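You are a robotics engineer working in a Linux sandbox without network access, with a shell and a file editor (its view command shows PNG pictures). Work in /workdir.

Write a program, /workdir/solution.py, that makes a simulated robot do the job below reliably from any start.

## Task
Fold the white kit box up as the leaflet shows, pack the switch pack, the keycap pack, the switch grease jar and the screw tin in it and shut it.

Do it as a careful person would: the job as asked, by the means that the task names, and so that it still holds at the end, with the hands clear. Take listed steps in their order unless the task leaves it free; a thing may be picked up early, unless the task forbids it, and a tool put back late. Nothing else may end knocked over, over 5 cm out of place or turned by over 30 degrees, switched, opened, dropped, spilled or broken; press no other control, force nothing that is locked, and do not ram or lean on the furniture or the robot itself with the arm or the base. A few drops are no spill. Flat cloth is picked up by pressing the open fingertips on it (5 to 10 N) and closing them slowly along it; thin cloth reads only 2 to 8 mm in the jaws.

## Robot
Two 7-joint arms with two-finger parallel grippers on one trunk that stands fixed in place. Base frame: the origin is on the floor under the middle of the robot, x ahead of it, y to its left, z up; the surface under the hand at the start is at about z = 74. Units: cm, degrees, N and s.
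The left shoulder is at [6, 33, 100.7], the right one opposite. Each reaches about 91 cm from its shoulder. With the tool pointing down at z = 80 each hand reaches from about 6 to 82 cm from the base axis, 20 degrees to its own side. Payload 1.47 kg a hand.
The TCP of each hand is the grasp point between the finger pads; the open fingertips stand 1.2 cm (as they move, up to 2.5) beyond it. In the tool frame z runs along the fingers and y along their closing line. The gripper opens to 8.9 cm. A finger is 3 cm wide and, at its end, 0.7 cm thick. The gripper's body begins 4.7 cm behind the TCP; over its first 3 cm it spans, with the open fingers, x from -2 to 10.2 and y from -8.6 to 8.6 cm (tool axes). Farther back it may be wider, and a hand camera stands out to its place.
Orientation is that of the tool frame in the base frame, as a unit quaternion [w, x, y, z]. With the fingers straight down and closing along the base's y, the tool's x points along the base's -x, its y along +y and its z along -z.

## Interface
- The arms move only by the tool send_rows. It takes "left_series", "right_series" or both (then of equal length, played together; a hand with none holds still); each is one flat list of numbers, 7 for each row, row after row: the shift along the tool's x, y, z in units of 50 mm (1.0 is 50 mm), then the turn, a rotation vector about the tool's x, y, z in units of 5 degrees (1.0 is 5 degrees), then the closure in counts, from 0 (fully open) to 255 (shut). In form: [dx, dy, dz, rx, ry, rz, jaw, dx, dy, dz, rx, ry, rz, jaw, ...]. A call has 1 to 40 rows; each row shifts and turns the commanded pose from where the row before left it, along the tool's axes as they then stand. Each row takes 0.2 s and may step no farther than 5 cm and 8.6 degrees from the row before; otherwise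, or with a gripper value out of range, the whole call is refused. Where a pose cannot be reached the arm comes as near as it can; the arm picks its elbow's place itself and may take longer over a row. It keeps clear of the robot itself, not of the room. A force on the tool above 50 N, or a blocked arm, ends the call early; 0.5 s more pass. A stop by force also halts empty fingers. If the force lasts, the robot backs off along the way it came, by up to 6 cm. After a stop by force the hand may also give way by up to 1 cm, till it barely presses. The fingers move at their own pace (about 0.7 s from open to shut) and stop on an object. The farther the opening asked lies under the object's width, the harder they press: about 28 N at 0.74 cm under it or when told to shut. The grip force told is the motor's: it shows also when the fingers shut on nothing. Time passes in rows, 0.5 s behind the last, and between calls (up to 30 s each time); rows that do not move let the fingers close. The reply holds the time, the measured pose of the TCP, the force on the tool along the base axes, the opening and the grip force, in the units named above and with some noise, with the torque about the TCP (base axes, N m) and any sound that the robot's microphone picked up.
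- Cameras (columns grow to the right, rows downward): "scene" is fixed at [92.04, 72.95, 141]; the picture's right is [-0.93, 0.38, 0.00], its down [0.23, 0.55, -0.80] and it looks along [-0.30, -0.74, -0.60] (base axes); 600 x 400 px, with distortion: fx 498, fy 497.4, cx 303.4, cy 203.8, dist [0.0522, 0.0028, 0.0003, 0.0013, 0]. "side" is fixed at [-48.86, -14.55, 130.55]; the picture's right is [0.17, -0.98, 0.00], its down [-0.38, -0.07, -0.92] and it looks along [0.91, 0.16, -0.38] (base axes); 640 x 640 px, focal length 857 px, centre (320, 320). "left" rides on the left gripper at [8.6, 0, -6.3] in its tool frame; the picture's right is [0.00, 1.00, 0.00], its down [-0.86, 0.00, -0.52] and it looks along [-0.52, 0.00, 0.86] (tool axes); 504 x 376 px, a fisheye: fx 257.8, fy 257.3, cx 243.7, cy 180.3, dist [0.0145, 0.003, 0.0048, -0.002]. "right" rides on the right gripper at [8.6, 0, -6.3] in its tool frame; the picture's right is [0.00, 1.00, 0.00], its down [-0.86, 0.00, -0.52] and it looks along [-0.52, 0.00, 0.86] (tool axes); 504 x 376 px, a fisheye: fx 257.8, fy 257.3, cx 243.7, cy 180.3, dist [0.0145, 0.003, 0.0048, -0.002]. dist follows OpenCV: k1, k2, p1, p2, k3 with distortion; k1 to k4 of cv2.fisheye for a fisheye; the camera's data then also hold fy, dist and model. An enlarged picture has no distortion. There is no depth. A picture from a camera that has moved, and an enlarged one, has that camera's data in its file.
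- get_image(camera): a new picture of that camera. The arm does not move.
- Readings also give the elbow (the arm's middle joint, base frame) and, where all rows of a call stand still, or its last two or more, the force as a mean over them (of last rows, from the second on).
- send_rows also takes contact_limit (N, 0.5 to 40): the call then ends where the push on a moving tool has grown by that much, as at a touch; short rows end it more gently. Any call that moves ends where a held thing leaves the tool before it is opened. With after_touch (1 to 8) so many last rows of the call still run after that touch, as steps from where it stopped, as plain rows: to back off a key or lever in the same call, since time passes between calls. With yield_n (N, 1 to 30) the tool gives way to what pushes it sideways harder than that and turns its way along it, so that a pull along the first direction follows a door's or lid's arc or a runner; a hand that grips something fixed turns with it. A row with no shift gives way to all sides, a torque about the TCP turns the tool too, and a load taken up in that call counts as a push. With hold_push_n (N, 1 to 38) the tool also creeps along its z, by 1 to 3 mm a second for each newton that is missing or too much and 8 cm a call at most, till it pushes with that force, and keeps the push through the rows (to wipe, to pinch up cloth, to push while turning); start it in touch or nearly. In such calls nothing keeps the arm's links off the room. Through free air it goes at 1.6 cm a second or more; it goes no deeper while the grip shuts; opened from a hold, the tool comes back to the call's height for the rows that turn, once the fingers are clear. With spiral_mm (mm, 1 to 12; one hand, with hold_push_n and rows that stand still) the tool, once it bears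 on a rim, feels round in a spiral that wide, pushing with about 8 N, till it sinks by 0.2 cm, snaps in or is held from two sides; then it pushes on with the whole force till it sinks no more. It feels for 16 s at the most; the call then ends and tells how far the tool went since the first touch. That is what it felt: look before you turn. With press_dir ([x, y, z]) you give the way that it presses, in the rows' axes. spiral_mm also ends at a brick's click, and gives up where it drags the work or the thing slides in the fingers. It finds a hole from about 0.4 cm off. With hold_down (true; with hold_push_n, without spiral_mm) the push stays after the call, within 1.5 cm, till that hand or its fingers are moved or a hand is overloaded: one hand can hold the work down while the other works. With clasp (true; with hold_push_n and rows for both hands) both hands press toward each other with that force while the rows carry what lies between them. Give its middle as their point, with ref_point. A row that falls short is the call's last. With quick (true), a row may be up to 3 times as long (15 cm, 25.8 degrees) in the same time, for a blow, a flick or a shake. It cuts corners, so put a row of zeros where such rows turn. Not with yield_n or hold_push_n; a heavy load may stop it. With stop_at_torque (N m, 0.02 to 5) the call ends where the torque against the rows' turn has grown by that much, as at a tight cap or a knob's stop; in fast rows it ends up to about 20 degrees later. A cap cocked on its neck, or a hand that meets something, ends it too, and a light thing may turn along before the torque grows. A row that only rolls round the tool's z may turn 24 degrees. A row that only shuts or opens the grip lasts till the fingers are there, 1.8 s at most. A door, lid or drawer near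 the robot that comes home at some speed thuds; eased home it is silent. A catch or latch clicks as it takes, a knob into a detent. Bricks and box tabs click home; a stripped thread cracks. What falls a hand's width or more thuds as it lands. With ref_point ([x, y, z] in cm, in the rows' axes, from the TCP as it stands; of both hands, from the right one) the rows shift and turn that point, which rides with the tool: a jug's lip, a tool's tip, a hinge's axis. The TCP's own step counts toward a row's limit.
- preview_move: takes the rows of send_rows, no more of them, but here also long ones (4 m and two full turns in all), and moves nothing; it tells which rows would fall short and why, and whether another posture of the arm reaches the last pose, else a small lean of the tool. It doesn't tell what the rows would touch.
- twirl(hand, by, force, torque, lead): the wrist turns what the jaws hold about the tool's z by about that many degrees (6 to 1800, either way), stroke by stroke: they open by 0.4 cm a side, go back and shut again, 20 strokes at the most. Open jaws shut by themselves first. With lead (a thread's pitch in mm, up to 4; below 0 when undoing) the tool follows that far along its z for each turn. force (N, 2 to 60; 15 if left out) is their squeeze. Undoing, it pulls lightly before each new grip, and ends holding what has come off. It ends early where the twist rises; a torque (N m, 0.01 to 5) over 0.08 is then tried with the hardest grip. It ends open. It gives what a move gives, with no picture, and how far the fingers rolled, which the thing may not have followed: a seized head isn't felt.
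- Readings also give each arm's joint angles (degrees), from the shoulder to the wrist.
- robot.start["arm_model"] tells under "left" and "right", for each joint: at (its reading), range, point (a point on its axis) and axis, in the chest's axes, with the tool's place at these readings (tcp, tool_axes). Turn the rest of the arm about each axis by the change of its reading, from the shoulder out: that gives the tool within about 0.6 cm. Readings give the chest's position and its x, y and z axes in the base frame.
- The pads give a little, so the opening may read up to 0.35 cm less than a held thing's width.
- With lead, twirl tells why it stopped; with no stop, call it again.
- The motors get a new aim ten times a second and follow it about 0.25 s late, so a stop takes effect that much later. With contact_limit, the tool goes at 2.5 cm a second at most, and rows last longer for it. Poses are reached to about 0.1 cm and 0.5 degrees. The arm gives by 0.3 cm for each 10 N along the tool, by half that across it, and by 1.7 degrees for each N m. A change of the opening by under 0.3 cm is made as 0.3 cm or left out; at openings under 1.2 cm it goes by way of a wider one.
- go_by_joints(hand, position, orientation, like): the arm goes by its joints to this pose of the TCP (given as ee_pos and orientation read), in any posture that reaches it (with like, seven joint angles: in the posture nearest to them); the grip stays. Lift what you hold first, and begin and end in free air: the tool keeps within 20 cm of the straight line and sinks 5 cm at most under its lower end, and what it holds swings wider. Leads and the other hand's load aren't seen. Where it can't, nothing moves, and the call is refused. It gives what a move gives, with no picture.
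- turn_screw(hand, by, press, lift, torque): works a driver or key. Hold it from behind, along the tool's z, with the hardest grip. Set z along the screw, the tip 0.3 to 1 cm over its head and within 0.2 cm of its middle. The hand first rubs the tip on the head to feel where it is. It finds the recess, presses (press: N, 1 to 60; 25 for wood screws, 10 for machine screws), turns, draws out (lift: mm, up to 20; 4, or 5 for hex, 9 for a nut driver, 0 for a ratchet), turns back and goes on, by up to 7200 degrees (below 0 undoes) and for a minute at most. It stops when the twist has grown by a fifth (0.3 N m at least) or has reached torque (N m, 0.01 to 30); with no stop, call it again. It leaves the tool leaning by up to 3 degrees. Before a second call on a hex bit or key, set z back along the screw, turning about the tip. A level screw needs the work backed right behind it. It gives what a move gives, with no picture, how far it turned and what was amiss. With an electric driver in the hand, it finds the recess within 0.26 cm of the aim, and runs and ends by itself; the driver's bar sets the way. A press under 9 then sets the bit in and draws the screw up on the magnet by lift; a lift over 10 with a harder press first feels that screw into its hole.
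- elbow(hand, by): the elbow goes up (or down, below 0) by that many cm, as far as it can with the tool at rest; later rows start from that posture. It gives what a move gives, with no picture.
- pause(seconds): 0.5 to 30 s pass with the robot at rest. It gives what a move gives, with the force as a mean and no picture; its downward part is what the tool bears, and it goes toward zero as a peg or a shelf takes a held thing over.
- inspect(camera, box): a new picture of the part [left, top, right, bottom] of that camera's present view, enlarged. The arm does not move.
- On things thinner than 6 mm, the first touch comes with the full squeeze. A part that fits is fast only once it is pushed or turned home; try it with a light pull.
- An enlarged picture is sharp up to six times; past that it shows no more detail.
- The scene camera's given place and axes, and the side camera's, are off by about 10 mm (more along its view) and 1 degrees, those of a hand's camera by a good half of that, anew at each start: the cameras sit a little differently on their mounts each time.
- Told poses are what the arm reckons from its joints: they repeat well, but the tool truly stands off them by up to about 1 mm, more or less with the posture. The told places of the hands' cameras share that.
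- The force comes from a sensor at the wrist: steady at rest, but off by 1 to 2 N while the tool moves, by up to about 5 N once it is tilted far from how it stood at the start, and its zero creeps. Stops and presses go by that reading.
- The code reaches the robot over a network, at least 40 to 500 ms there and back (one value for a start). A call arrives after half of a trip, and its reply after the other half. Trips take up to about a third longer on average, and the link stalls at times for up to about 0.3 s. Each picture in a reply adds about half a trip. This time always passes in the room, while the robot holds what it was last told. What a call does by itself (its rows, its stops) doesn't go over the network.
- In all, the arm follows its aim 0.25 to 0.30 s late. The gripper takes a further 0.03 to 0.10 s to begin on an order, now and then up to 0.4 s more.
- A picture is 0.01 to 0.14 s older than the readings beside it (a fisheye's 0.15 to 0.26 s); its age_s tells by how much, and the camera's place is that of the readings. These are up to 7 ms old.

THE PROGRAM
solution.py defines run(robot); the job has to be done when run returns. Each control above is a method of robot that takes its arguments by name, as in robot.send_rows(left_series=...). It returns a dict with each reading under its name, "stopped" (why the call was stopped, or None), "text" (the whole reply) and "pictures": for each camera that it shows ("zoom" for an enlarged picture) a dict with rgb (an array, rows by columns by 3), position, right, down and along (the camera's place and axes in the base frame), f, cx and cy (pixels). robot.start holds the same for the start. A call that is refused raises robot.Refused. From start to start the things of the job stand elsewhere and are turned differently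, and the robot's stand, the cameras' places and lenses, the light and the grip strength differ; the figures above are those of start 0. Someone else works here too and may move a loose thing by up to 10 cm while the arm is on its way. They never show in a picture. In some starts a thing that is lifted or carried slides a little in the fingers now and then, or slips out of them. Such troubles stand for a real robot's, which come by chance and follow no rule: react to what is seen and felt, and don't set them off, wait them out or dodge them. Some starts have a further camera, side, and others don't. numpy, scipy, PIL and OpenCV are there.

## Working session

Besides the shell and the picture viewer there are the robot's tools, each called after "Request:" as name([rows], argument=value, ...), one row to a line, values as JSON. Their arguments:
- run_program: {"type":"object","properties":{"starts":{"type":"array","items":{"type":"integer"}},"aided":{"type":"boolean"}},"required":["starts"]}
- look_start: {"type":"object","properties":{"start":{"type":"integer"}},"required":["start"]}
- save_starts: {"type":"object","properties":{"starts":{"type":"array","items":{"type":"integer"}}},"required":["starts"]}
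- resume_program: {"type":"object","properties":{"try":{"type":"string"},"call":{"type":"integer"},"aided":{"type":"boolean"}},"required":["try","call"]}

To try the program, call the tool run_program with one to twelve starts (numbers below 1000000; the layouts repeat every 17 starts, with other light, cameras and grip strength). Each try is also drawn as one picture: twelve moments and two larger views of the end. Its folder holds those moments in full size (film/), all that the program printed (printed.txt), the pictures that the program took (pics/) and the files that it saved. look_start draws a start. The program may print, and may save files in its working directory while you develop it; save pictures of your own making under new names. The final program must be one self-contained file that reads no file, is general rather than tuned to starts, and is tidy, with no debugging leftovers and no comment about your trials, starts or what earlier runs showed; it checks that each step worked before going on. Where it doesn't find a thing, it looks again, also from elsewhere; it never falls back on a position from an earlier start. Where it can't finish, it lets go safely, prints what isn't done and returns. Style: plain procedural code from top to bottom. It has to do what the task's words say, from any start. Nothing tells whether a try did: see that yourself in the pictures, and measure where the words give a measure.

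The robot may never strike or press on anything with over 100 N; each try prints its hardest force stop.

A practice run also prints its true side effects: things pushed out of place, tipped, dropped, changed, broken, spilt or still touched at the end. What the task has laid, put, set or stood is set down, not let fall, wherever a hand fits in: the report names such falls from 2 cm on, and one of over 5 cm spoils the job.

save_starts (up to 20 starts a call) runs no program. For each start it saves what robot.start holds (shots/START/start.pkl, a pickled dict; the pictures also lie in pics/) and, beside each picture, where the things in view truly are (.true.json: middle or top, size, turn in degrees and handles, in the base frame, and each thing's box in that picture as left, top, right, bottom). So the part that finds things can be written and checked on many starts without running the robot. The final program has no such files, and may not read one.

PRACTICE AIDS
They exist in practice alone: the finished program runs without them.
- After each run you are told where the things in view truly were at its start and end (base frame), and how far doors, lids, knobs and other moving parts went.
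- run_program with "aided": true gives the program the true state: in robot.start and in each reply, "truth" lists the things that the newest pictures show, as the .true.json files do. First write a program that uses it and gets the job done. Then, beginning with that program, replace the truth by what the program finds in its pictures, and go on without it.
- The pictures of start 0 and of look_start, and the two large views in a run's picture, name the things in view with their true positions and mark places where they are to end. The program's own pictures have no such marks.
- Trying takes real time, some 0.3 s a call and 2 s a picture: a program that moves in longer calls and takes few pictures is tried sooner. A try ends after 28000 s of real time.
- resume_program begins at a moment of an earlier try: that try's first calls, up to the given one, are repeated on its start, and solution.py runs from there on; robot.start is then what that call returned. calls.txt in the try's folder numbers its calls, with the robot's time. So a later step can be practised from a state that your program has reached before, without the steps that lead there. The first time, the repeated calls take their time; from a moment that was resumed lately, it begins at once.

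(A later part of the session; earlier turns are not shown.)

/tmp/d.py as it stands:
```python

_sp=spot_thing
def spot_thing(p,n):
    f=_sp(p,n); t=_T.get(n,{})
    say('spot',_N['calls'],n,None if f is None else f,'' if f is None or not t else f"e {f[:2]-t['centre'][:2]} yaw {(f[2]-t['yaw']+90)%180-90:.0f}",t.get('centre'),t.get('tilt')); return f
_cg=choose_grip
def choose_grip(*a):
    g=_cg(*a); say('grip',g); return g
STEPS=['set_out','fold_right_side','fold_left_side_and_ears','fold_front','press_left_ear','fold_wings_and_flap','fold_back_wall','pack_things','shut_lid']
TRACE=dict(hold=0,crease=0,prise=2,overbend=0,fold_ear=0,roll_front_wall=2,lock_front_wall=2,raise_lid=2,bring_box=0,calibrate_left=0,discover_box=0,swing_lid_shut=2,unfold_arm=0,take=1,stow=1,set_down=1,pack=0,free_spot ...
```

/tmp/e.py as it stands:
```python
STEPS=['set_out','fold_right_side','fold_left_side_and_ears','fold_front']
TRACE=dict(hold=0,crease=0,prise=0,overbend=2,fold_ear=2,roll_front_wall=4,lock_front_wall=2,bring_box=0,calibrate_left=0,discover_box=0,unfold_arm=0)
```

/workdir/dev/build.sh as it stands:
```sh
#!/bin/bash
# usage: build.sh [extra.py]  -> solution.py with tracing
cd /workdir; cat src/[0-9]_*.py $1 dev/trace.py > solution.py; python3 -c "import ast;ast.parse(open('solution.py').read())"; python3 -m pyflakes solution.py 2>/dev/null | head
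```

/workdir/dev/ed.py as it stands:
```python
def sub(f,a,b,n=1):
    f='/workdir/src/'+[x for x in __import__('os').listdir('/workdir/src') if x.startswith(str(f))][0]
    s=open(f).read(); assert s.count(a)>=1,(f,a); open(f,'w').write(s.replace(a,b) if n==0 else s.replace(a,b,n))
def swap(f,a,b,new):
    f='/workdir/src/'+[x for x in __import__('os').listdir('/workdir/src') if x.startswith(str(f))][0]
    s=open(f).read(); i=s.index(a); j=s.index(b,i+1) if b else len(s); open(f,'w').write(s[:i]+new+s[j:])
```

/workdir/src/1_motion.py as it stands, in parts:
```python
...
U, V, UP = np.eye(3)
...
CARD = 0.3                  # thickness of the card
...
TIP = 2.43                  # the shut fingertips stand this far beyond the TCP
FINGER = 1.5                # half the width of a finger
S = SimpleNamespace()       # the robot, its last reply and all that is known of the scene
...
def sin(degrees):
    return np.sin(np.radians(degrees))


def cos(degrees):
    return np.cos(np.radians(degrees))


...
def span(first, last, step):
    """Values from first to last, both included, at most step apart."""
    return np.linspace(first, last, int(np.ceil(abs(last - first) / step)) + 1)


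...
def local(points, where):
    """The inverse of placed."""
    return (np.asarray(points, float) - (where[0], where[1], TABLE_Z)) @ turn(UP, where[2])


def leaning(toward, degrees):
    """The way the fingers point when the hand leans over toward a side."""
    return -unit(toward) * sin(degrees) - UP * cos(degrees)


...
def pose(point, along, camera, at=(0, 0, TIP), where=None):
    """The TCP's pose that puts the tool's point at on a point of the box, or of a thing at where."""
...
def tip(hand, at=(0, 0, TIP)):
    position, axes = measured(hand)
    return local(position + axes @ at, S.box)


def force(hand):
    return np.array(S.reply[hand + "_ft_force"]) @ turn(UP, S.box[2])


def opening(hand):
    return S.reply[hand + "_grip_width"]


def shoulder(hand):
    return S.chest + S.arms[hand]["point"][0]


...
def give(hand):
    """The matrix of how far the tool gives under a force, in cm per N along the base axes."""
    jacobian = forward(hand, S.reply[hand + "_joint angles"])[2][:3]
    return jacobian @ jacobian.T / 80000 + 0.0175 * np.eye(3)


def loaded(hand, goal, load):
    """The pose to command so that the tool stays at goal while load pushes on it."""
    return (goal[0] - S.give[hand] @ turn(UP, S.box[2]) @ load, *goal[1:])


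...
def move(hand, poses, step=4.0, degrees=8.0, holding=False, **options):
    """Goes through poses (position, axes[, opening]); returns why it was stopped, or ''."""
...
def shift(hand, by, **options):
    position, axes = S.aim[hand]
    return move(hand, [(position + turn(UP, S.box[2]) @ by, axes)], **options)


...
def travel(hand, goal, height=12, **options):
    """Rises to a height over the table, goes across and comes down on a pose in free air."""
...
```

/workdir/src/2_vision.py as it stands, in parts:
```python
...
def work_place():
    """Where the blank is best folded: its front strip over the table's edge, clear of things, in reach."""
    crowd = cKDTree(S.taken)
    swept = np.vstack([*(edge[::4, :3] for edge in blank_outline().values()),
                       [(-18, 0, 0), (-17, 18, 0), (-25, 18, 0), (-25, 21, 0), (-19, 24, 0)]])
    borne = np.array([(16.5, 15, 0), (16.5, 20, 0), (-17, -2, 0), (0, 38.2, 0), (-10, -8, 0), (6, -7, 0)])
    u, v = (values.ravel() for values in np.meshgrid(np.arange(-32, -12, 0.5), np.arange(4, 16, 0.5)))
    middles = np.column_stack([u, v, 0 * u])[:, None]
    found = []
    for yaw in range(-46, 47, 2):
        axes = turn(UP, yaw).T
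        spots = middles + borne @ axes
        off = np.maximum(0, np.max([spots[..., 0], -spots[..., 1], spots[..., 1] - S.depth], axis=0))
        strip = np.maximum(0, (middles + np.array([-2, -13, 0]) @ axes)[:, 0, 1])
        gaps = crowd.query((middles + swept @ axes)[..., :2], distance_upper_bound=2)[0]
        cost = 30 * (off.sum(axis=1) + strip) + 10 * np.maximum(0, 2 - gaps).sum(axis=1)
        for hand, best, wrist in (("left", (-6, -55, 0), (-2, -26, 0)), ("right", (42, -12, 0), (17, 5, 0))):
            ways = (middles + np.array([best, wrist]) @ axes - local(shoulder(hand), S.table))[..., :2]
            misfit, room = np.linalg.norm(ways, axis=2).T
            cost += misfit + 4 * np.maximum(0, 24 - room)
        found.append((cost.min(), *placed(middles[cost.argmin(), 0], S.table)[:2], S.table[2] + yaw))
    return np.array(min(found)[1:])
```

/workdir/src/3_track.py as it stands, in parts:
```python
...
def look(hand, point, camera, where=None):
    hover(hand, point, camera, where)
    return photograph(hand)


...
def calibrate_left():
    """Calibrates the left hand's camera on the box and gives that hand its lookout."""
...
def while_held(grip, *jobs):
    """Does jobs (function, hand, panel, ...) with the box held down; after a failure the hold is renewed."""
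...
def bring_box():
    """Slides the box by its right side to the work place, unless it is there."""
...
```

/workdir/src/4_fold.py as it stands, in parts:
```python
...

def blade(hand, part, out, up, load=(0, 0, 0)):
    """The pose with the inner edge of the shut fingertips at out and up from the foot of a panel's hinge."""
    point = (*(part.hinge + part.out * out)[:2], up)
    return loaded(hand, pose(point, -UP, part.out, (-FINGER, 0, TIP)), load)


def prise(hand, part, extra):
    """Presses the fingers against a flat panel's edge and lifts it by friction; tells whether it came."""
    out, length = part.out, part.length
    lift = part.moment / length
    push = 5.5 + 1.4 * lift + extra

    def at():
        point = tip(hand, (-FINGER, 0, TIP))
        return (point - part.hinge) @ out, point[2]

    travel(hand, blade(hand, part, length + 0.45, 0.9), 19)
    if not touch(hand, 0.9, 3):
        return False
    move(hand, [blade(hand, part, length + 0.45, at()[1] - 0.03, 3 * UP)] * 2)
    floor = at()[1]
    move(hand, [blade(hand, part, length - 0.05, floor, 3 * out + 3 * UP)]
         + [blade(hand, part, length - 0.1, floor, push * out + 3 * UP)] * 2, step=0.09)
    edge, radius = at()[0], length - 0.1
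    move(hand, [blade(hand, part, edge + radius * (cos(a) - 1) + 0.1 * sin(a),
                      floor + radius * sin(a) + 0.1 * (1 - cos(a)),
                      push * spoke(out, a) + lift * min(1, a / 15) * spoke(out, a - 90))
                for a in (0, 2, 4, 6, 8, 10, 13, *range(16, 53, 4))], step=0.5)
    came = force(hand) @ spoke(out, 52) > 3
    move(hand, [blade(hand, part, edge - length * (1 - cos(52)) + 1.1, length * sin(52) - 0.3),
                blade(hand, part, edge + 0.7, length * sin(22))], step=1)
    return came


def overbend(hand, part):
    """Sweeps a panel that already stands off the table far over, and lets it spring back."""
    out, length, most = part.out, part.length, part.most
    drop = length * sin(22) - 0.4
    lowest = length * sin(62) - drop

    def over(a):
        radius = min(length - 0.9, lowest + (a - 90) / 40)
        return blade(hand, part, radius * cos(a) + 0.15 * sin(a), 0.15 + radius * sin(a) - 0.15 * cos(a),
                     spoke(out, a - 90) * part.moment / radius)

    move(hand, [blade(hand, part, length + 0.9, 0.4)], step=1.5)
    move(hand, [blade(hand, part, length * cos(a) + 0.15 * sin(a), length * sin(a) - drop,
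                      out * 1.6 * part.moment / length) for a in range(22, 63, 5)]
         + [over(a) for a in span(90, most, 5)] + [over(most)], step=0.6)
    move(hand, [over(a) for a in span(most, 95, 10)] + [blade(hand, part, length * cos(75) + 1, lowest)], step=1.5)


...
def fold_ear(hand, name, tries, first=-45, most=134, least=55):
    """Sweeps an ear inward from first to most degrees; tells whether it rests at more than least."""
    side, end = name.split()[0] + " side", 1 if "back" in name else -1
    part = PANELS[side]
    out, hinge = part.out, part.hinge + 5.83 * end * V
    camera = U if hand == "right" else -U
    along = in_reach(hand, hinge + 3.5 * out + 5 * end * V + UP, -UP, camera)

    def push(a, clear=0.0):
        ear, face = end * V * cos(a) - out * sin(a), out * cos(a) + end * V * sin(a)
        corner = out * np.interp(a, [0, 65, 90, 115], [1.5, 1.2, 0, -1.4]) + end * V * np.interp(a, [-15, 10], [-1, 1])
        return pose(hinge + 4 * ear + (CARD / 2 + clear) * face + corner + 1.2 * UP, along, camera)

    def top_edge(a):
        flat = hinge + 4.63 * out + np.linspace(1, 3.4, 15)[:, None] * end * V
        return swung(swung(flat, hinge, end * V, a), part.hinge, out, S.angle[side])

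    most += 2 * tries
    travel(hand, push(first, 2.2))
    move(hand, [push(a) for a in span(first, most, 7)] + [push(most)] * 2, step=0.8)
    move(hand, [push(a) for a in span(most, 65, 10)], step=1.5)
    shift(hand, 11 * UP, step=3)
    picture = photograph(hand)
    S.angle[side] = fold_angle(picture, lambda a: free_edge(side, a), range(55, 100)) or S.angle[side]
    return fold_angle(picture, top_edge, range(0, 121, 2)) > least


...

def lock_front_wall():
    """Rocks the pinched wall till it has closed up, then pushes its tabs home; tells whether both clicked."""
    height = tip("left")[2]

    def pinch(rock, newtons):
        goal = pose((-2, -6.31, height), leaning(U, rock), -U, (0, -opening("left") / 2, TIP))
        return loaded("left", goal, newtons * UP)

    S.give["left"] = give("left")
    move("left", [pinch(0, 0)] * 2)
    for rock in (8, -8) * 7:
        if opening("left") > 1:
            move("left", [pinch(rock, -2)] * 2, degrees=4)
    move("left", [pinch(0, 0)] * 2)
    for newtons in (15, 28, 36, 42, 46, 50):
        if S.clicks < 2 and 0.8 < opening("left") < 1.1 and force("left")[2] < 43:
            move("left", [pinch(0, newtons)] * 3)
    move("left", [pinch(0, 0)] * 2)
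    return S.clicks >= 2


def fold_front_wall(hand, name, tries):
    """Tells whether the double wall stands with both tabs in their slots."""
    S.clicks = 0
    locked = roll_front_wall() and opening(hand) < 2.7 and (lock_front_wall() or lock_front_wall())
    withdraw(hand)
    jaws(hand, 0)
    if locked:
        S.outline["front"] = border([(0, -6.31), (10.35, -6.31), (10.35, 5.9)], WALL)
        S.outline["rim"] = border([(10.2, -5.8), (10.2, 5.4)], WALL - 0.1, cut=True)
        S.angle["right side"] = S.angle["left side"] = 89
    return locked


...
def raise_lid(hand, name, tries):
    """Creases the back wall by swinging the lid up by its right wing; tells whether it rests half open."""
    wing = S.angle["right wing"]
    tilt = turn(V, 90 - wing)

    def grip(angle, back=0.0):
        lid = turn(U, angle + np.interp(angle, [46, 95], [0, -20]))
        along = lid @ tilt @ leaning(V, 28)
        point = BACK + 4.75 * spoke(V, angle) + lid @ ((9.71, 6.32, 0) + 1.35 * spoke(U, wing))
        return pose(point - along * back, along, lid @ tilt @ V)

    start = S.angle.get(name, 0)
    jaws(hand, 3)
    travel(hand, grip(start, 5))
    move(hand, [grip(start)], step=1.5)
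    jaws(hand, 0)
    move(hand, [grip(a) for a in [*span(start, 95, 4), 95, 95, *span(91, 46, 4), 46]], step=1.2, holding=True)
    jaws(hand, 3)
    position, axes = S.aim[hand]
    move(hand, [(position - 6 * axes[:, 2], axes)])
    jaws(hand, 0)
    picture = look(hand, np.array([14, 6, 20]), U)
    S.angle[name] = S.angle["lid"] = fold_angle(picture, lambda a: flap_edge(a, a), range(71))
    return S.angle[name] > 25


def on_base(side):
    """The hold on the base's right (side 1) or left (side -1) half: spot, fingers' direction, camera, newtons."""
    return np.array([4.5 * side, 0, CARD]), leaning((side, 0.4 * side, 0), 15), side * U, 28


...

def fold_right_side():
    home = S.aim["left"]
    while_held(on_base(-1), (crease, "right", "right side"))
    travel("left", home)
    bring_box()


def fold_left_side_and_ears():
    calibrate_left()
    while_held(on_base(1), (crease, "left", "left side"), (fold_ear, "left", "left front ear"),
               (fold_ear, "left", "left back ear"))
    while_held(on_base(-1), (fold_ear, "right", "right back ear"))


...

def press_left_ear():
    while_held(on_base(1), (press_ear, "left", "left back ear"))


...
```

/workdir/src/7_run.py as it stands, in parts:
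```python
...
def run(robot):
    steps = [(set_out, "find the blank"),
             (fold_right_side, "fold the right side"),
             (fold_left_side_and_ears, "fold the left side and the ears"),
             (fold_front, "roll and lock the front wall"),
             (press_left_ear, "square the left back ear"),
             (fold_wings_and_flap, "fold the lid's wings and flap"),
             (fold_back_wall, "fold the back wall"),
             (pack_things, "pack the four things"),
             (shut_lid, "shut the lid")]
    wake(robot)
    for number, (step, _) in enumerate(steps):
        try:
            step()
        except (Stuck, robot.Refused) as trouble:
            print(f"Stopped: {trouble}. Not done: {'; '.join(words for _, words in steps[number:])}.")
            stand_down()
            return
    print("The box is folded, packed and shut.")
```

```bash
cd /workdir; cp -r src /tmp/src_063; cat > /tmp/ed1.py <<'E'
exec(open('/workdir/dev/ed.py').read())
swap(4,'def blade(','def prise(','''def blade(hand, part, out, up, load=(0, 0, 0), short=0.0):
    """The pose with the shut fingers' inner edge, short of their tips, at out and up from the foot of a panel's hinge.

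    Close to its own shoulder the hand leans inward, as the arm moves jerkily when it is folded up tight.
    """
    point = np.r_[(part.hinge + part.out * out)[:2], up]
    lean = np.clip(2.2 * (36.5 - np.linalg.norm((local(shoulder(hand), S.box) - point)[:2])), 0, 24)
    return loaded(hand, pose(point, leaning(-part.out, lean), part.out, (-FINGER, 0, TIP - short)), load)


''')
sub(4,'''    move(hand, [blade(hand, part, length * cos(a) + 0.15 * sin(a), length * sin(a) - drop,
                      out * 1.6 * part.moment / length) for a in range(22, 63, 5)]
         + [over(a) for a in span(90, most, 5)] + [over(most)], step=0.6)
''','''    move(hand, [blade(hand, part, length * cos(a) + 0.15 * sin(a), length * sin(a),
                      out * 1.6 * part.moment / length, drop) for a in range(22, 63, 5)]
         + [over(a) for a in span(90, min(most, 140), 5)], step=0.6)
    move(hand, [over(a) for a in (*span(min(most, 140), most, 3), most)], contact_limit=18)
''')
sub(4,'''    def push(a, clear=0.0):
        ear, face = end * V * cos(a) - out * sin(a), out * cos(a) + end * V * sin(a)
        corner = out * np.interp(a, [0, 65, 90, 115], [1.5, 1.2, 0, -1.4]) + end * V * np.interp(a, [-15, 10], [-1, 1])
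        return pose(hinge + 4 * ear + (CARD / 2 + clear) * face + corner + 1.2 * UP, along, camera)
''','''    def push(a, clear=0.0, back=False):
        ear, face = end * V * cos(a) - out * sin(a), out * cos(a) + end * V * sin(a)
        corner = (out * (-1.6 if back else np.interp(a, [0, 65, 90, 115], [1.5, 1.2, 0, -1.4]))
                  + end * V * np.interp(a, [-15, 10], [-1, 1]))
        return pose(hinge + 4 * ear + (CARD / 2 + clear) * face + corner + 1.2 * UP, along, camera)
''')
sub(4,"move(hand, [push(a) for a in span(most, 65, 10)], step=1.5)\n    shift(hand, 11 * UP, step=3)",
      "move(hand, [push(a, back=True) for a in span(most, 50, 10)], step=1.5)\n    shift(hand, 6 * UP, step=3)\n    move(hand, [(push(65)[0] + 11 * UP, push(65)[1])])")
swap(4,'def lock_front_wall(','def fold_front_wall(','''def lock_front_wall():
    """Pinches the wall low down, rocks it till it has closed up and pushes its tabs home; tells whether both clicked."""
    def pinch(height, width, newtons, rock=0):
        return loaded("left", pose((-2, -6.31, height), leaning(U, rock), -U, (0, -width / 2, TIP)), newtons * UP)

    S.give["left"] = give("left")
    if opening("left") > 1.1:
        wide = max(2.5, opening("left") + 0.6)
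        move("left", [(*pinch(tip("left")[2], wide, 0), wide)] * 3 + [pinch(1.3, wide, 8)] * 3, step=0.5)
        move("left", [(*pinch(tip("left")[2], 1, 3), 0)] * 5)
    height = tip("left")[2]
    for rock in (8, -8) * 5:
        if S.clicks < 2 and opening("left") > 1:
            move("left", [pinch(height, opening("left") - 0.2, 6 * (opening("left") - 1.3), rock)] * 2, degrees=4)
    for newtons in (0, 15, 28, 36, 42, 46, 50):
        if S.clicks < 2 and 0.8 < opening("left") < 1.1 and force("left")[2] < 43:
            move("left", [pinch(height, opening("left"), newtons)] * 3)
    move("left", [pinch(height, opening("left"), 0)] * 2)
    return S.clicks >= 2


''')
sub(4,"opening(hand) < 2.7 and (lock_front_wall() or lock_front_wall())","opening(hand) < 2.7 and any(lock_front_wall() for _ in range(3))")
sub(4,"picture = look(hand, np.array([14, 6, 20]), U)","picture = look(hand, np.array([2, 27, 18]), U)")
swap(4,'def fold_right_side(','def press_left_ear(','''def side_and_ears(hand):
    return (crease, hand, f"{hand} side"), (fold_ear, hand, f"{hand} front ear"), (fold_ear, hand, f"{hand} back ear")


def fold_right_side():
    home = S.aim["left"]
    while_held(on_base(-1), *side_and_ears("right"))
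    travel("left", home)
    bring_box()


def fold_left_side():
    calibrate_left()
    while_held(on_base(1), *side_and_ears("left"))


def fold_front():
    bring_box()
    while_held((np.array([0, 4, CARD]), leaning(V, 30), V, 30), (fold_front_wall, "left", "front wall"))


''')
sub(2,"[(-18, 0, 0), (-17, 18, 0)","[(-18, -6, 0), (-18, 0, 0), (-18, 6, 0), (-17, 18, 0)")
sub(7,'''(fold_right_side, "fold the right side"),
             (fold_left_side_and_ears, "fold the left side and the ears"),''','''(fold_right_side, "fold the right side and its ears"),
             (fold_left_side, "fold the left side and its ears"),''')
E
python3 /tmp/ed1.py; sed -i 's/fold_left_side_and_ears/fold_left_side/' /tmp/d.py /tmp/e.py; sed -i 's/overbend=0,fold_ear=0,roll_front_wall=2/overbend=2,fold_ear=2,roll_front_wall=2/' /tmp/d.py; dev/build.sh /tmp/d.py; cat src/4_fold.py | sed -n 85,125p
```

```text
    move(hand, [over(a) for a in (*span(min(most, 140), most, 3), most)], contact_limit=18)
    move(hand, [over(a) for a in span(most, 95, 10)] + [blade(hand, part, length * cos(75) + 1, lowest)], step=1.5)


def crease(hand, name, tries):
    """Folds a panel up; tells whether it rests at its angle."""
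    part = PANELS[name]
    jaws(hand, 0)
    if name not in S.outline:
        travel(hand, blade(hand, part, part.length + 0.9, 7), 19)
    if name not in S.outline or prise(hand, part, tries):
        S.outline.pop(name, None)
        overbend(hand, part)
    position, axes = S.aim[hand]
    move(hand, [(np.r_[position[:2], TABLE_Z + 10], axes), blade(hand, part, tries % 2 * 2, 12)])
    S.angle[name] = fold_angle(photograph(hand), lambda a: free_edge(name, a), range(121))
    if S.angle[name] > 55:
        part.most = min(172, part.most + 1.6 * (part.rest - S.angle[name]))
    elif S.angle[name] > 15:
        S.outline.pop(name, None)
    return S.angle[name] >= part.rest - part.slack


def fold_ear(hand, name, tries, first=-45, most=134, least=55):
    """Sweeps an ear inward from first to most degrees; tells whether it rests at more than least."""
    side, end = name.split()[0] + " side", 1 if "back" in name else -1
    part = PANELS[side]
    out, hinge = part.out, part.hinge + 5.83 * end * V
    camera = U if hand == "right" else -U
    along = in_reach(hand, hinge + 3.5 * out + 5 * end * V + UP, -UP, camera)

    def push(a, clear=0.0, back=False):
        ear, face = end * V * cos(a) - out * sin(a), out * cos(a) + end * V * sin(a)
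        corner = (out * (-1.6 if back else np.interp(a, [0, 65, 90, 115], [1.5, 1.2, 0, -1.4]))
                  + end * V * np.interp(a, [-15, 10], [-1, 1]))
        return pose(hinge + 4 * ear + (CARD / 2 + clear) * face + corner + 1.2 * UP, along, camera)

    def top_edge(a):
        flat = hinge + 4.63 * out + np.linspace(1, 3.4, 15)[:, None] * end * V
        return swung(swung(flat, hinge, end * V, a), part.hinge, out, S.angle[side])
```

```bash
cd /workdir; python3 - <<'E'
exec(open('/workdir/dev/ed.py').read())
sub(4,'''    move(hand, [blade(hand, part, length + 0.9, 0.4)], step=1.5)
''','''    freely = min(most, 140)
    move(hand, [blade(hand, part, length + 0.9, 0.4)], step=1.5)
''')
sub(4,"span(90, min(most, 140), 5)]","span(90, freely, 5)]")
sub(4,"(*span(min(most, 140), most, 3), most)]","(*span(freely, most, 3), most)]")
sub(4,"[over(a) for a in span(most, 95, 10)]","[over(a) for a in span(freely, 95, 10)]")
E
dev/build.sh /tmp/d.py
```

```text
(no output)
```

Request:
run_program(starts=[6,1,13,4], aided=true)

```text
start 6: the program ran to its end; ended at 1061 s after 534 calls; force stops 0; side effects: none; picture: runs/064_start6/film.png
truly, at the start (base frame, cm): white kit box middle [41.3, -9.1, 74.1], turned -146.0 degrees; switch pack middle [59.9, 1.9, 74.9], turned -106.0 degrees; white kit box inside top [41.4, -9.3, 74.3], turned -146.0 degrees; keycap pack middle [59.5, 16.7, 74.8], turned -156.0 degrees; switch grease jar middle [55.4, 9.7, 75.0], turned -143.0 degrees; screw tin middle [71.2, 14.5, 74.8], turned -84.0 degrees; white kit box back wall middle [46.1, -16.2, 74.1], turned to -0.0 degrees (shut 90.0, open 0.0); white kit box right back ear middle [35.7, -23.2, 74.1], turned to 0.0 degrees (shut 90.0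, open 0.0); white kit box right lid wing middle [41.3, -29.5, 74.1], turned to 0.0 degrees (shut 90.0, open 0.0); white kit box lid middle [50.6, -22.9, 74.1], turned to -0.0 degrees (shut 90.0, open 0.0); white kit box right side middle [30.9, -16.2, 74.1], turned to 0.0 degrees (shut 90.0, open 0.0); white kit box left front ear middle [46.8, 5.2, 74.1], turned to -0.0 degrees (shut 90.0, open 0.0); white kit box lid flap middle [54.9, -29.2, 74.1], turned to 0.0 degrees (shut 90.0, open 0.0); white kit box left back ear middle [56.5, -9.1, 74.1], turned to 0.0 degrees (shut 90.0, open 0.0); white kit box front wall middle [36.5, -2.0, 74.1], turned to -0.0 degrees (shut 90.0, open 0.0); white kit box left lid wing middle [60.3, -16.7, 74.1], turned to 0.0 degrees (shut 90.0, open 0.0)
truly, at the end (base frame, cm): white kit box middle [37.7, -11.4, 74.1], turned -139.0 degrees; switch pack middle [41.9, -8.0, 75.2], turned -49.0 degrees; white kit box inside top [37.8, -11.6, 74.3], turned -139.0 degrees; keycap pack middle [39.0, -11.8, 75.1], turned -48.0 degrees; switch grease jar middle [32.8, -13.3, 75.3], turned -161.0 degrees; screw tin middle [35.5, -16.8, 75.1], turned -107.0 degrees; white kit box lid middle [38.1, -12.0, 79.0], turned to 92.0 degrees (shut 90.0, open 0.0); white kit box wall top middle [33.8, -7.0, 79.0], turned to 81.3 degrees (shut 90.0, open 0.0); white kit box lid flap middle [34.3, -7.7, 77.1], turned to 87.6 degrees (shut 90.0, open 0.0); white kit box inner wall middle [34.0, -7.3, 76.7], turned to 97.8 degrees (shut 90.0, open 0.0); white kit box back wall middle [41.8, -16.2, 76.6], turned to 87.3 degrees (shut 90.0, open 0.0); white kit box front wall middle [33.6, -6.8, 76.6], turned to 89.5 degrees (shut 90.0, open 0.0);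 white kit box left lid wing middle [45.3, -5.3, 77.3], turned to 88.9 degrees (shut 90.0, open 0.0); white kit box right lid wing middle [30.6, -18.2, 77.3], turned to 87.7 degrees (shut 90.0, open 0.0); white kit box left front ear middle [39.3, -2.3, 76.6], turned to 89.6 degrees (shut 90.0, open 0.0); white kit box left back ear middle [47.1, -10.9, 76.6], turned to 89.4 degrees (shut 90.0, open 0.0)
truly, parts that move: white kit box back wall turns from 90 (shut) to 0 (open) degrees: -0 at the start, -0.1 to 87.3 on the way, 87.3 at the end; white kit box right back ear turns from 90 (shut) to 0 (open) degrees: 0 at the start, -36.7 to 169.6 on the way, 89.3 at the end; white kit box right lid wing turns from 90 (shut) to 0 (open) degrees: 0 at the start, 0 to 161.7 on the way, 87.7 at the end; white kit box lid turns from 90 (shut) to 0 (open) degrees: -0 at the start, -0.2 to 92.9 on the way, 92 at the end; white kit box right side turns from 90 (shut) to 0 (open) degrees: 0 at the start, 0 to 148.5 on the way, 89.5 at the end; white kit box left front ear turns from 90 (shut) to 0 (open) degrees: -0 at the start, -32.3 to 133.3 on the way, 89.6 at the end; white kit box lid flap turns from 90 (shut) to 0 (open) degrees: 0 at the start, 0 to 137 on the way, 87.6 at the end; white kit box left back ear turns from 90 (shut) to 0 (open) degrees: 0 at the start, -32.2 to 171.1 on the way, 89.4 at the end

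start 1: the program ran to its end; ended at 221 s after 121 calls; force stops 1, the hardest at 53 N; side effects: none; picture: runs/064_start1/film.png
truly, at the start (base frame, cm): white kit box middle [57.2, -13.8, 74.1], turned -135.0 degrees; switch pack middle [80.0, 8.3, 74.9], turned -21.0 degrees; white kit box inside top [57.3, -13.9, 74.3], turned -135.0 degrees; keycap pack middle [66.4, 7.5, 74.8], turned 141.0 degrees; switch grease jar middle [86.8, 14.8, 75.0], turned -174.0 degrees; screw tin middle [75.9, -1.9, 74.8], turned -38.0 degrees; white kit box right front ear middle [42.1, -16.5, 74.1], turned to -0.0 degrees (shut 90.0, open 0.0); white kit box right side middle [48.3, -22.7, 74.1], turned to 0.0 degrees (shut 90.0, open 0.0); white kit box front wall middle [51.1, -7.7, 74.1], turned to -0.0 degrees (shut 90.0, open 0.0); white kit box wall top middle [49.2, -5.8, 74.1], turned to -0.0 degrees (shut 90.0, open 0.0); white kit box right back ear middle [54.3, -28.7, 74.1], turned to 0.0 degrees (shut 90.0, open 0.0); white kit box inner wall middle [47.3, -3.9, 74.1], turned to -0.0 degrees (shut 90.0, open 0.0); white kit box back wall middle [63.2, -19.9, 74.1], turned to -0.0 degrees (shut 90.0, open 0.0); white kit box right lid wing middle [61.0, -33.9, 74.1], turned to 0.0 degrees (shut 90.0, open 0.0); white kit box left front ear middle [59.9, 1.3, 74.1], turned to -0.0 degrees (shut 90.0, open 0.0); white kit box lid middle [68.9, -25.6, 74.1], turned to -0.0 degrees (shut 90.0, open 0.0)
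truly, at the end (base frame, cm): white kit box middle [60.1, -16.1, 74.1], turned -114.0 degrees; switch pack middle [80.0, 8.3, 74.9], turned -21.0 degrees; white kit box inside top [60.3, -16.1, 74.3], turned -114.0 degrees; keycap pack middle [66.4, 7.5, 74.8], turned 141.0 degrees; switch grease jar middle [86.8, 14.8, 75.0], turned -174.0 degrees; screw tin middle [75.9, -1.9, 74.8], turned -38.0 degrees; white kit box left side middle [65.2, -4.6, 74.2], turned to 0.3 degrees (shut 90.0, open 0.0); white kit box front wall middle [52.3, -12.6, 74.2], turned to 0.2 degrees (shut 90.0, open 0.0); white kit box back wall middle [68.0, -19.6, 74.2], turned to 0.1 degrees (shut 90.0, open 0.0); white kit box left front ear middle [57.2, -1.1, 74.2], turned to 0.0 degrees (shut 90.0, open 0.0); white kit box left back ear middle [73.0, -8.1, 74.2], turned to 0.2 degrees (shut 90.0, open 0.0); white kit box wall top middle [49.8, -11.5, 74.2], turned to -0.0 degrees (shut 90.0, open 0.0); white kit box right front ear middle [52.1, -20.2, 76.3], turned to 94.0 degrees (shut 90.0, open 0.0); white kit box inner wall middle [47.3, -10.4, 74.2], turned to -0.0 degrees (shut 90.0, open 0.0); white kit box right side middle [56.1, -25.2, 76.6], turned to 94.3 degrees (shut 90.0, open 0.0); white kit box lid middle [75.3, -22.8, 74.2], turned to -0.1 degrees (shut 90.0, open 0.0)
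truly, parts that move: white kit box right front ear turns from 90 (shut) to 0 (open) degrees: -0 at the start, -70.5 to 94.1 on the way, 94 at the end; white kit box right side turns from 90 (shut) to 0 (open) degrees: 0 at the start, 0 to 158.1 on the way, 94.3 at the end; white kit box front wall turns from 90 (shut) to 0 (open) degrees: -0 at the start, -0 to 0.2 on the way, 0.2 at the end; white kit box wall top turns from 90 (shut) to 0 (open) degrees: -0 at the start, -0 to -0 on the way, -0 at the end; white kit box right back ear turns from 90 (shut) to 0 (open) degrees: 0 at the start, -70.5 to 0 on the way, -34.9 at the end; white kit box inner wall turns from 90 (shut) to 0 (open) degrees: -0 at the start, -0 to -0 on the way, -0 at the end; white kit box back wall turns from 90 (shut) to 0 (open) degrees: -0 at the start, -0 to 0.2 on the way, 0.1 at the end; white kit box right lid wing turns from 90 (shut) to 0 (open) degrees: 0 at the start, 0 to 0 on the way, 0 at the end

start 13: the program ran to its end; ended at 476 s after 247 calls; force stops 0; side effects: none; picture: runs/064_start13/film.png
truly, at the start (base frame, cm): white kit box middle [43.1, -17.9, 74.1], turned -80.0 degrees; switch pack middle [36.7, 7.1, 74.9], turned 129.0 degrees; white kit box inside top [43.3, -17.9, 74.3], turned -80.0 degrees; keycap pack middle [46.4, 5.8, 74.8], turned -97.0 degrees; switch grease jar middle [53.8, 22.8, 75.0], turned 82.0 degrees; screw tin middle [53.0, 5.3, 74.8], turned 20.0 degrees; white kit box front wall middle [34.6, -19.5, 74.1], turned to -0.0 degrees (shut 90.0, open 0.0); kit box leaflet middle [68.5, 20.9, 87.3], turned -89.0 degrees; white kit box wall top middle [32.0, -19.9, 74.1], turned to -0.0 degrees (shut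 90.0, open 0.0); white kit box right side middle [45.4, -30.3, 74.1], turned to 0.0 degrees (shut 90.0, open 0.0); white kit box back wall middle [51.5, -16.3, 74.1], turned to -0.0 degrees (shut 90.0, open 0.0); white kit box inner wall middle [29.3, -20.4, 74.1], turned to -0.0 degrees (shut 90.0, open 0.0); white kit box right front ear middle [36.8, -31.8, 74.1], turned to -0.0 degrees (shut 90.0, open 0.0); white kit box right back ear middle [53.7, -28.7, 74.1], turned to 0.0 degrees (shut 90.0, open 0.0); white kit box left side middle [40.8, -5.5, 74.1], turned to 0.0 degrees (shut 90.0, open 0.0); white kit box left front ear middle [32.2, -7.1, 74.1], turned to -0.0 degrees (shut 90.0, open 0.0)
truly, at the end (base frame, cm): white kit box middle [42.7, -20.2, 74.1], turned -150.0 degrees; switch pack middle [36.7, 7.1, 74.9], turned 129.0 degrees; white kit box inside top [42.7, -20.3, 74.3], turned -150.0 degrees; keycap pack middle [46.4, 5.8, 74.8], turned -97.0 degrees; switch grease jar middle [53.8, 22.8, 75.0], turned 82.0 degrees; screw tin middle [53.0, 5.3, 74.8], turned 20.0 degrees; white kit box right side middle [33.8, -25.2, 76.6], turned to 88.8 degrees (shut 90.0, open 0.0); white kit box right front ear middle [32.7, -17.8, 76.6], turned to 67.5 degrees (shut 90.0, open 0.0); white kit box right back ear middle [39.4, -30.0, 76.6], turned to 65.9 degrees (shut 90.0, open 0.0); white kit box back wall middle [46.9, -27.6, 74.2], turned to 0.1 degrees (shut 90.0, open 0.0); white kit box front wall middle [38.4, -12.7, 74.2], turned to 0.0 degrees (shut 90.0, open 0.0); white kit box wall top middle [37.0, -10.3, 74.2], turned to -0.0 degrees (shut 90.0, open 0.0); white kit box left front ear middle [46.0, -11.8, 76.3], turned to 94.0 degrees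 (shut 90.0, open 0.0); white kit box left side middle [51.3, -15.2, 76.6], turned to 94.3 degrees (shut 90.0, open 0.0); white kit box inner wall middle [35.7, -8.0, 74.2], turned to -0.0 degrees (shut 90.0, open 0.0); white kit box lid middle [50.9, -34.6, 74.2], turned to -0.1 degrees (shut 90.0, open 0.0)
truly, parts that move: white kit box front wall turns from 90 (shut) to 0 (open) degrees: -0 at the start, -0 to 0.1 on the way, 0 at the end; white kit box wall top turns from 90 (shut) to 0 (open) degrees: -0 at the start, -0 to -0 on the way, -0 at the end; white kit box right side turns from 90 (shut) to 0 (open) degrees: 0 at the start, 0 to 158.2 on the way, 88.8 at the end; white kit box back wall turns from 90 (shut) to 0 (open) degrees: -0 at the start, -0.3 to 0.2 on the way, 0.1 at the end; white kit box inner wall turns from 90 (shut) to 0 (open) degrees: -0 at the start, -0 to -0 on the way, -0 at the end; white kit box right front ear turns from 90 (shut) to 0 (open) degrees: -0 at the start, -71.5 to 130.5 on the way, 67.5 at the end; white kit box right back ear turns from 90 (shut) to 0 (open) degrees: 0 at the start, -71.5 to 127.4 on the way, 65.9 at the end; white kit box left side turns from 90 (shut) to 0 (open) degrees: 0 at the start, 0 to 148.4 on the way, 94.3 at the end

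start 4: the program ran to its end; ended at 960 s after 467 calls; force stops 0; side effects: none; picture: runs/064_start4/film.png
truly, at the start (base frame, cm): white kit box middle [44.7, -11.1, 74.1], turned -138.0 degrees; switch pack middle [62.7, 4.8, 74.9], turned -118.0 degrees; white kit box inside top [44.8, -11.2, 74.3], turned -138.0 degrees; keycap pack middle [63.4, 23.6, 74.8], turned 49.0 degrees; switch grease jar middle [59.2, 13.8, 75.0], turned 123.0 degrees; screw tin middle [69.0, 16.3, 74.8], turned -104.0 degrees; white kit box back wall middle [50.4, -17.5, 74.1], turned to -0.0 degrees (shut 90.0, open 0.0); white kit box right back ear middle [41.0, -25.8, 74.1], turned to 0.0 degrees (shut 90.0, open 0.0); white kit box lid middle [55.8, -23.4, 74.1], turned to -0.0 degrees (shut 90.0, open 0.0); white kit box right side middle [35.3, -19.5, 74.1], turned to 0.0 degrees (shut 90.0, open 0.0); white kit box right lid wing middle [47.5, -31.3, 74.1], turned to 0.0 degrees (shut 90.0, open 0.0); white kit box front wall middle [38.9, -4.7, 74.1], turned to -0.0 degrees (shut 90.0, open 0.0); white kit box lid flap middle [60.9, -29.1, 74.1], turned to 0.0 degrees (shut 90.0, open 0.0); white kit box left back ear middle [59.7, -9.0, 74.1], turned to 0.0 degrees (shut 90.0, open 0.0); white kit box right front ear middle [29.5, -13.0, 74.1], turned to -0.0 degrees (shut 90.0, open 0.0); white kit box left lid wing middle [64.5, -16.0, 74.1], turned to 0.0 degrees (shut 90.0, open 0.0)
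truly, at the end (base frame, cm): white kit box middle [34.2, -6.9, 74.1], turned -134.0 degrees; switch pack middle [62.7, 4.8, 74.9], turned -118.0 degrees; white kit box inside top [34.4, -7.0, 74.3], turned -134.0 degrees; keycap pack middle [63.4, 23.6, 74.8], turned 49.0 degrees; switch grease jar middle [59.2, 13.8, 75.0], turned 123.0 degrees; screw tin middle [69.0, 16.3, 74.8], turned -104.0 degrees; white kit box left side middle [41.2, 0.5, 76.6], turned to 89.5 degrees (shut 90.0, open 0.0); white kit box left front ear middle [35.0, 2.4, 76.6], turned to 89.6 degrees (shut 90.0, open 0.0); white kit box left back ear middle [43.6, -5.5, 76.6], turned to 89.9 degrees (shut 90.0, open 0.0); white kit box inner wall middle [30.3, -3.1, 76.7], turned to 97.4 degrees (shut 90.0, open 0.0); white kit box wall top middle [30.0, -2.8, 79.0], turned to 81.6 degrees (shut 90.0, open 0.0); white kit box front wall middle [29.8, -2.6, 76.6], turned to 89.5 degrees (shut 90.0, open 0.0); white kit box back wall middle [40.1, -12.4, 75.6], turned to 36.8 degrees (shut 90.0, open 0.0); white kit box right front ear middle [25.0, -8.1, 76.6], turned to 89.6 degrees (shut 90.0, open 0.0); white kit box right back ear middle [33.3, -16.3, 76.6], turned to 90.0 degrees (shut 90.0, open 0.0); white kit box left lid wing middle [50.8, -9.2, 82.0], turned to 88.8 degrees (shut 90.0, open 0.0)
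truly, parts that move: white kit box back wall turns from 90 (shut) to 0 (open) degrees: -0 at the start, -0.2 to 47.4 on the way, 36.8 at the end; white kit box right back ear turns from 90 (shut) to 0 (open) degrees: 0 at the start, -42.8 to 170.2 on the way, 90 at the end; white kit box lid turns from 90 (shut) to 0 (open) degrees: -0 at the start, -2.4 to 4.5 on the way, 0.6 at the end; white kit box right side turns from 90 (shut) to 0 (open) degrees: 0 at the start, 0 to 149.8 on the way, 89.5 at the end; white kit box right lid wing turns from 90 (shut) to 0 (open) degrees: 0 at the start, 0 to 166.1 on the way, 87.2 at the end; white kit box front wall turns from 90 (shut) to 0 (open) degrees: -0 at the start, -0 to 90.2 on the way, 89.5 at the end; white kit box lid flap turns from 90 (shut) to 0 (open) degrees: 0 at the start, 0 to 137.3 on the way, 75.6 at the end; white kit box left back ear turns from 90 (shut) to 0 (open) degrees: 0 at the start, -40.9 to 169.4 on the way, 89.9 at the end
```

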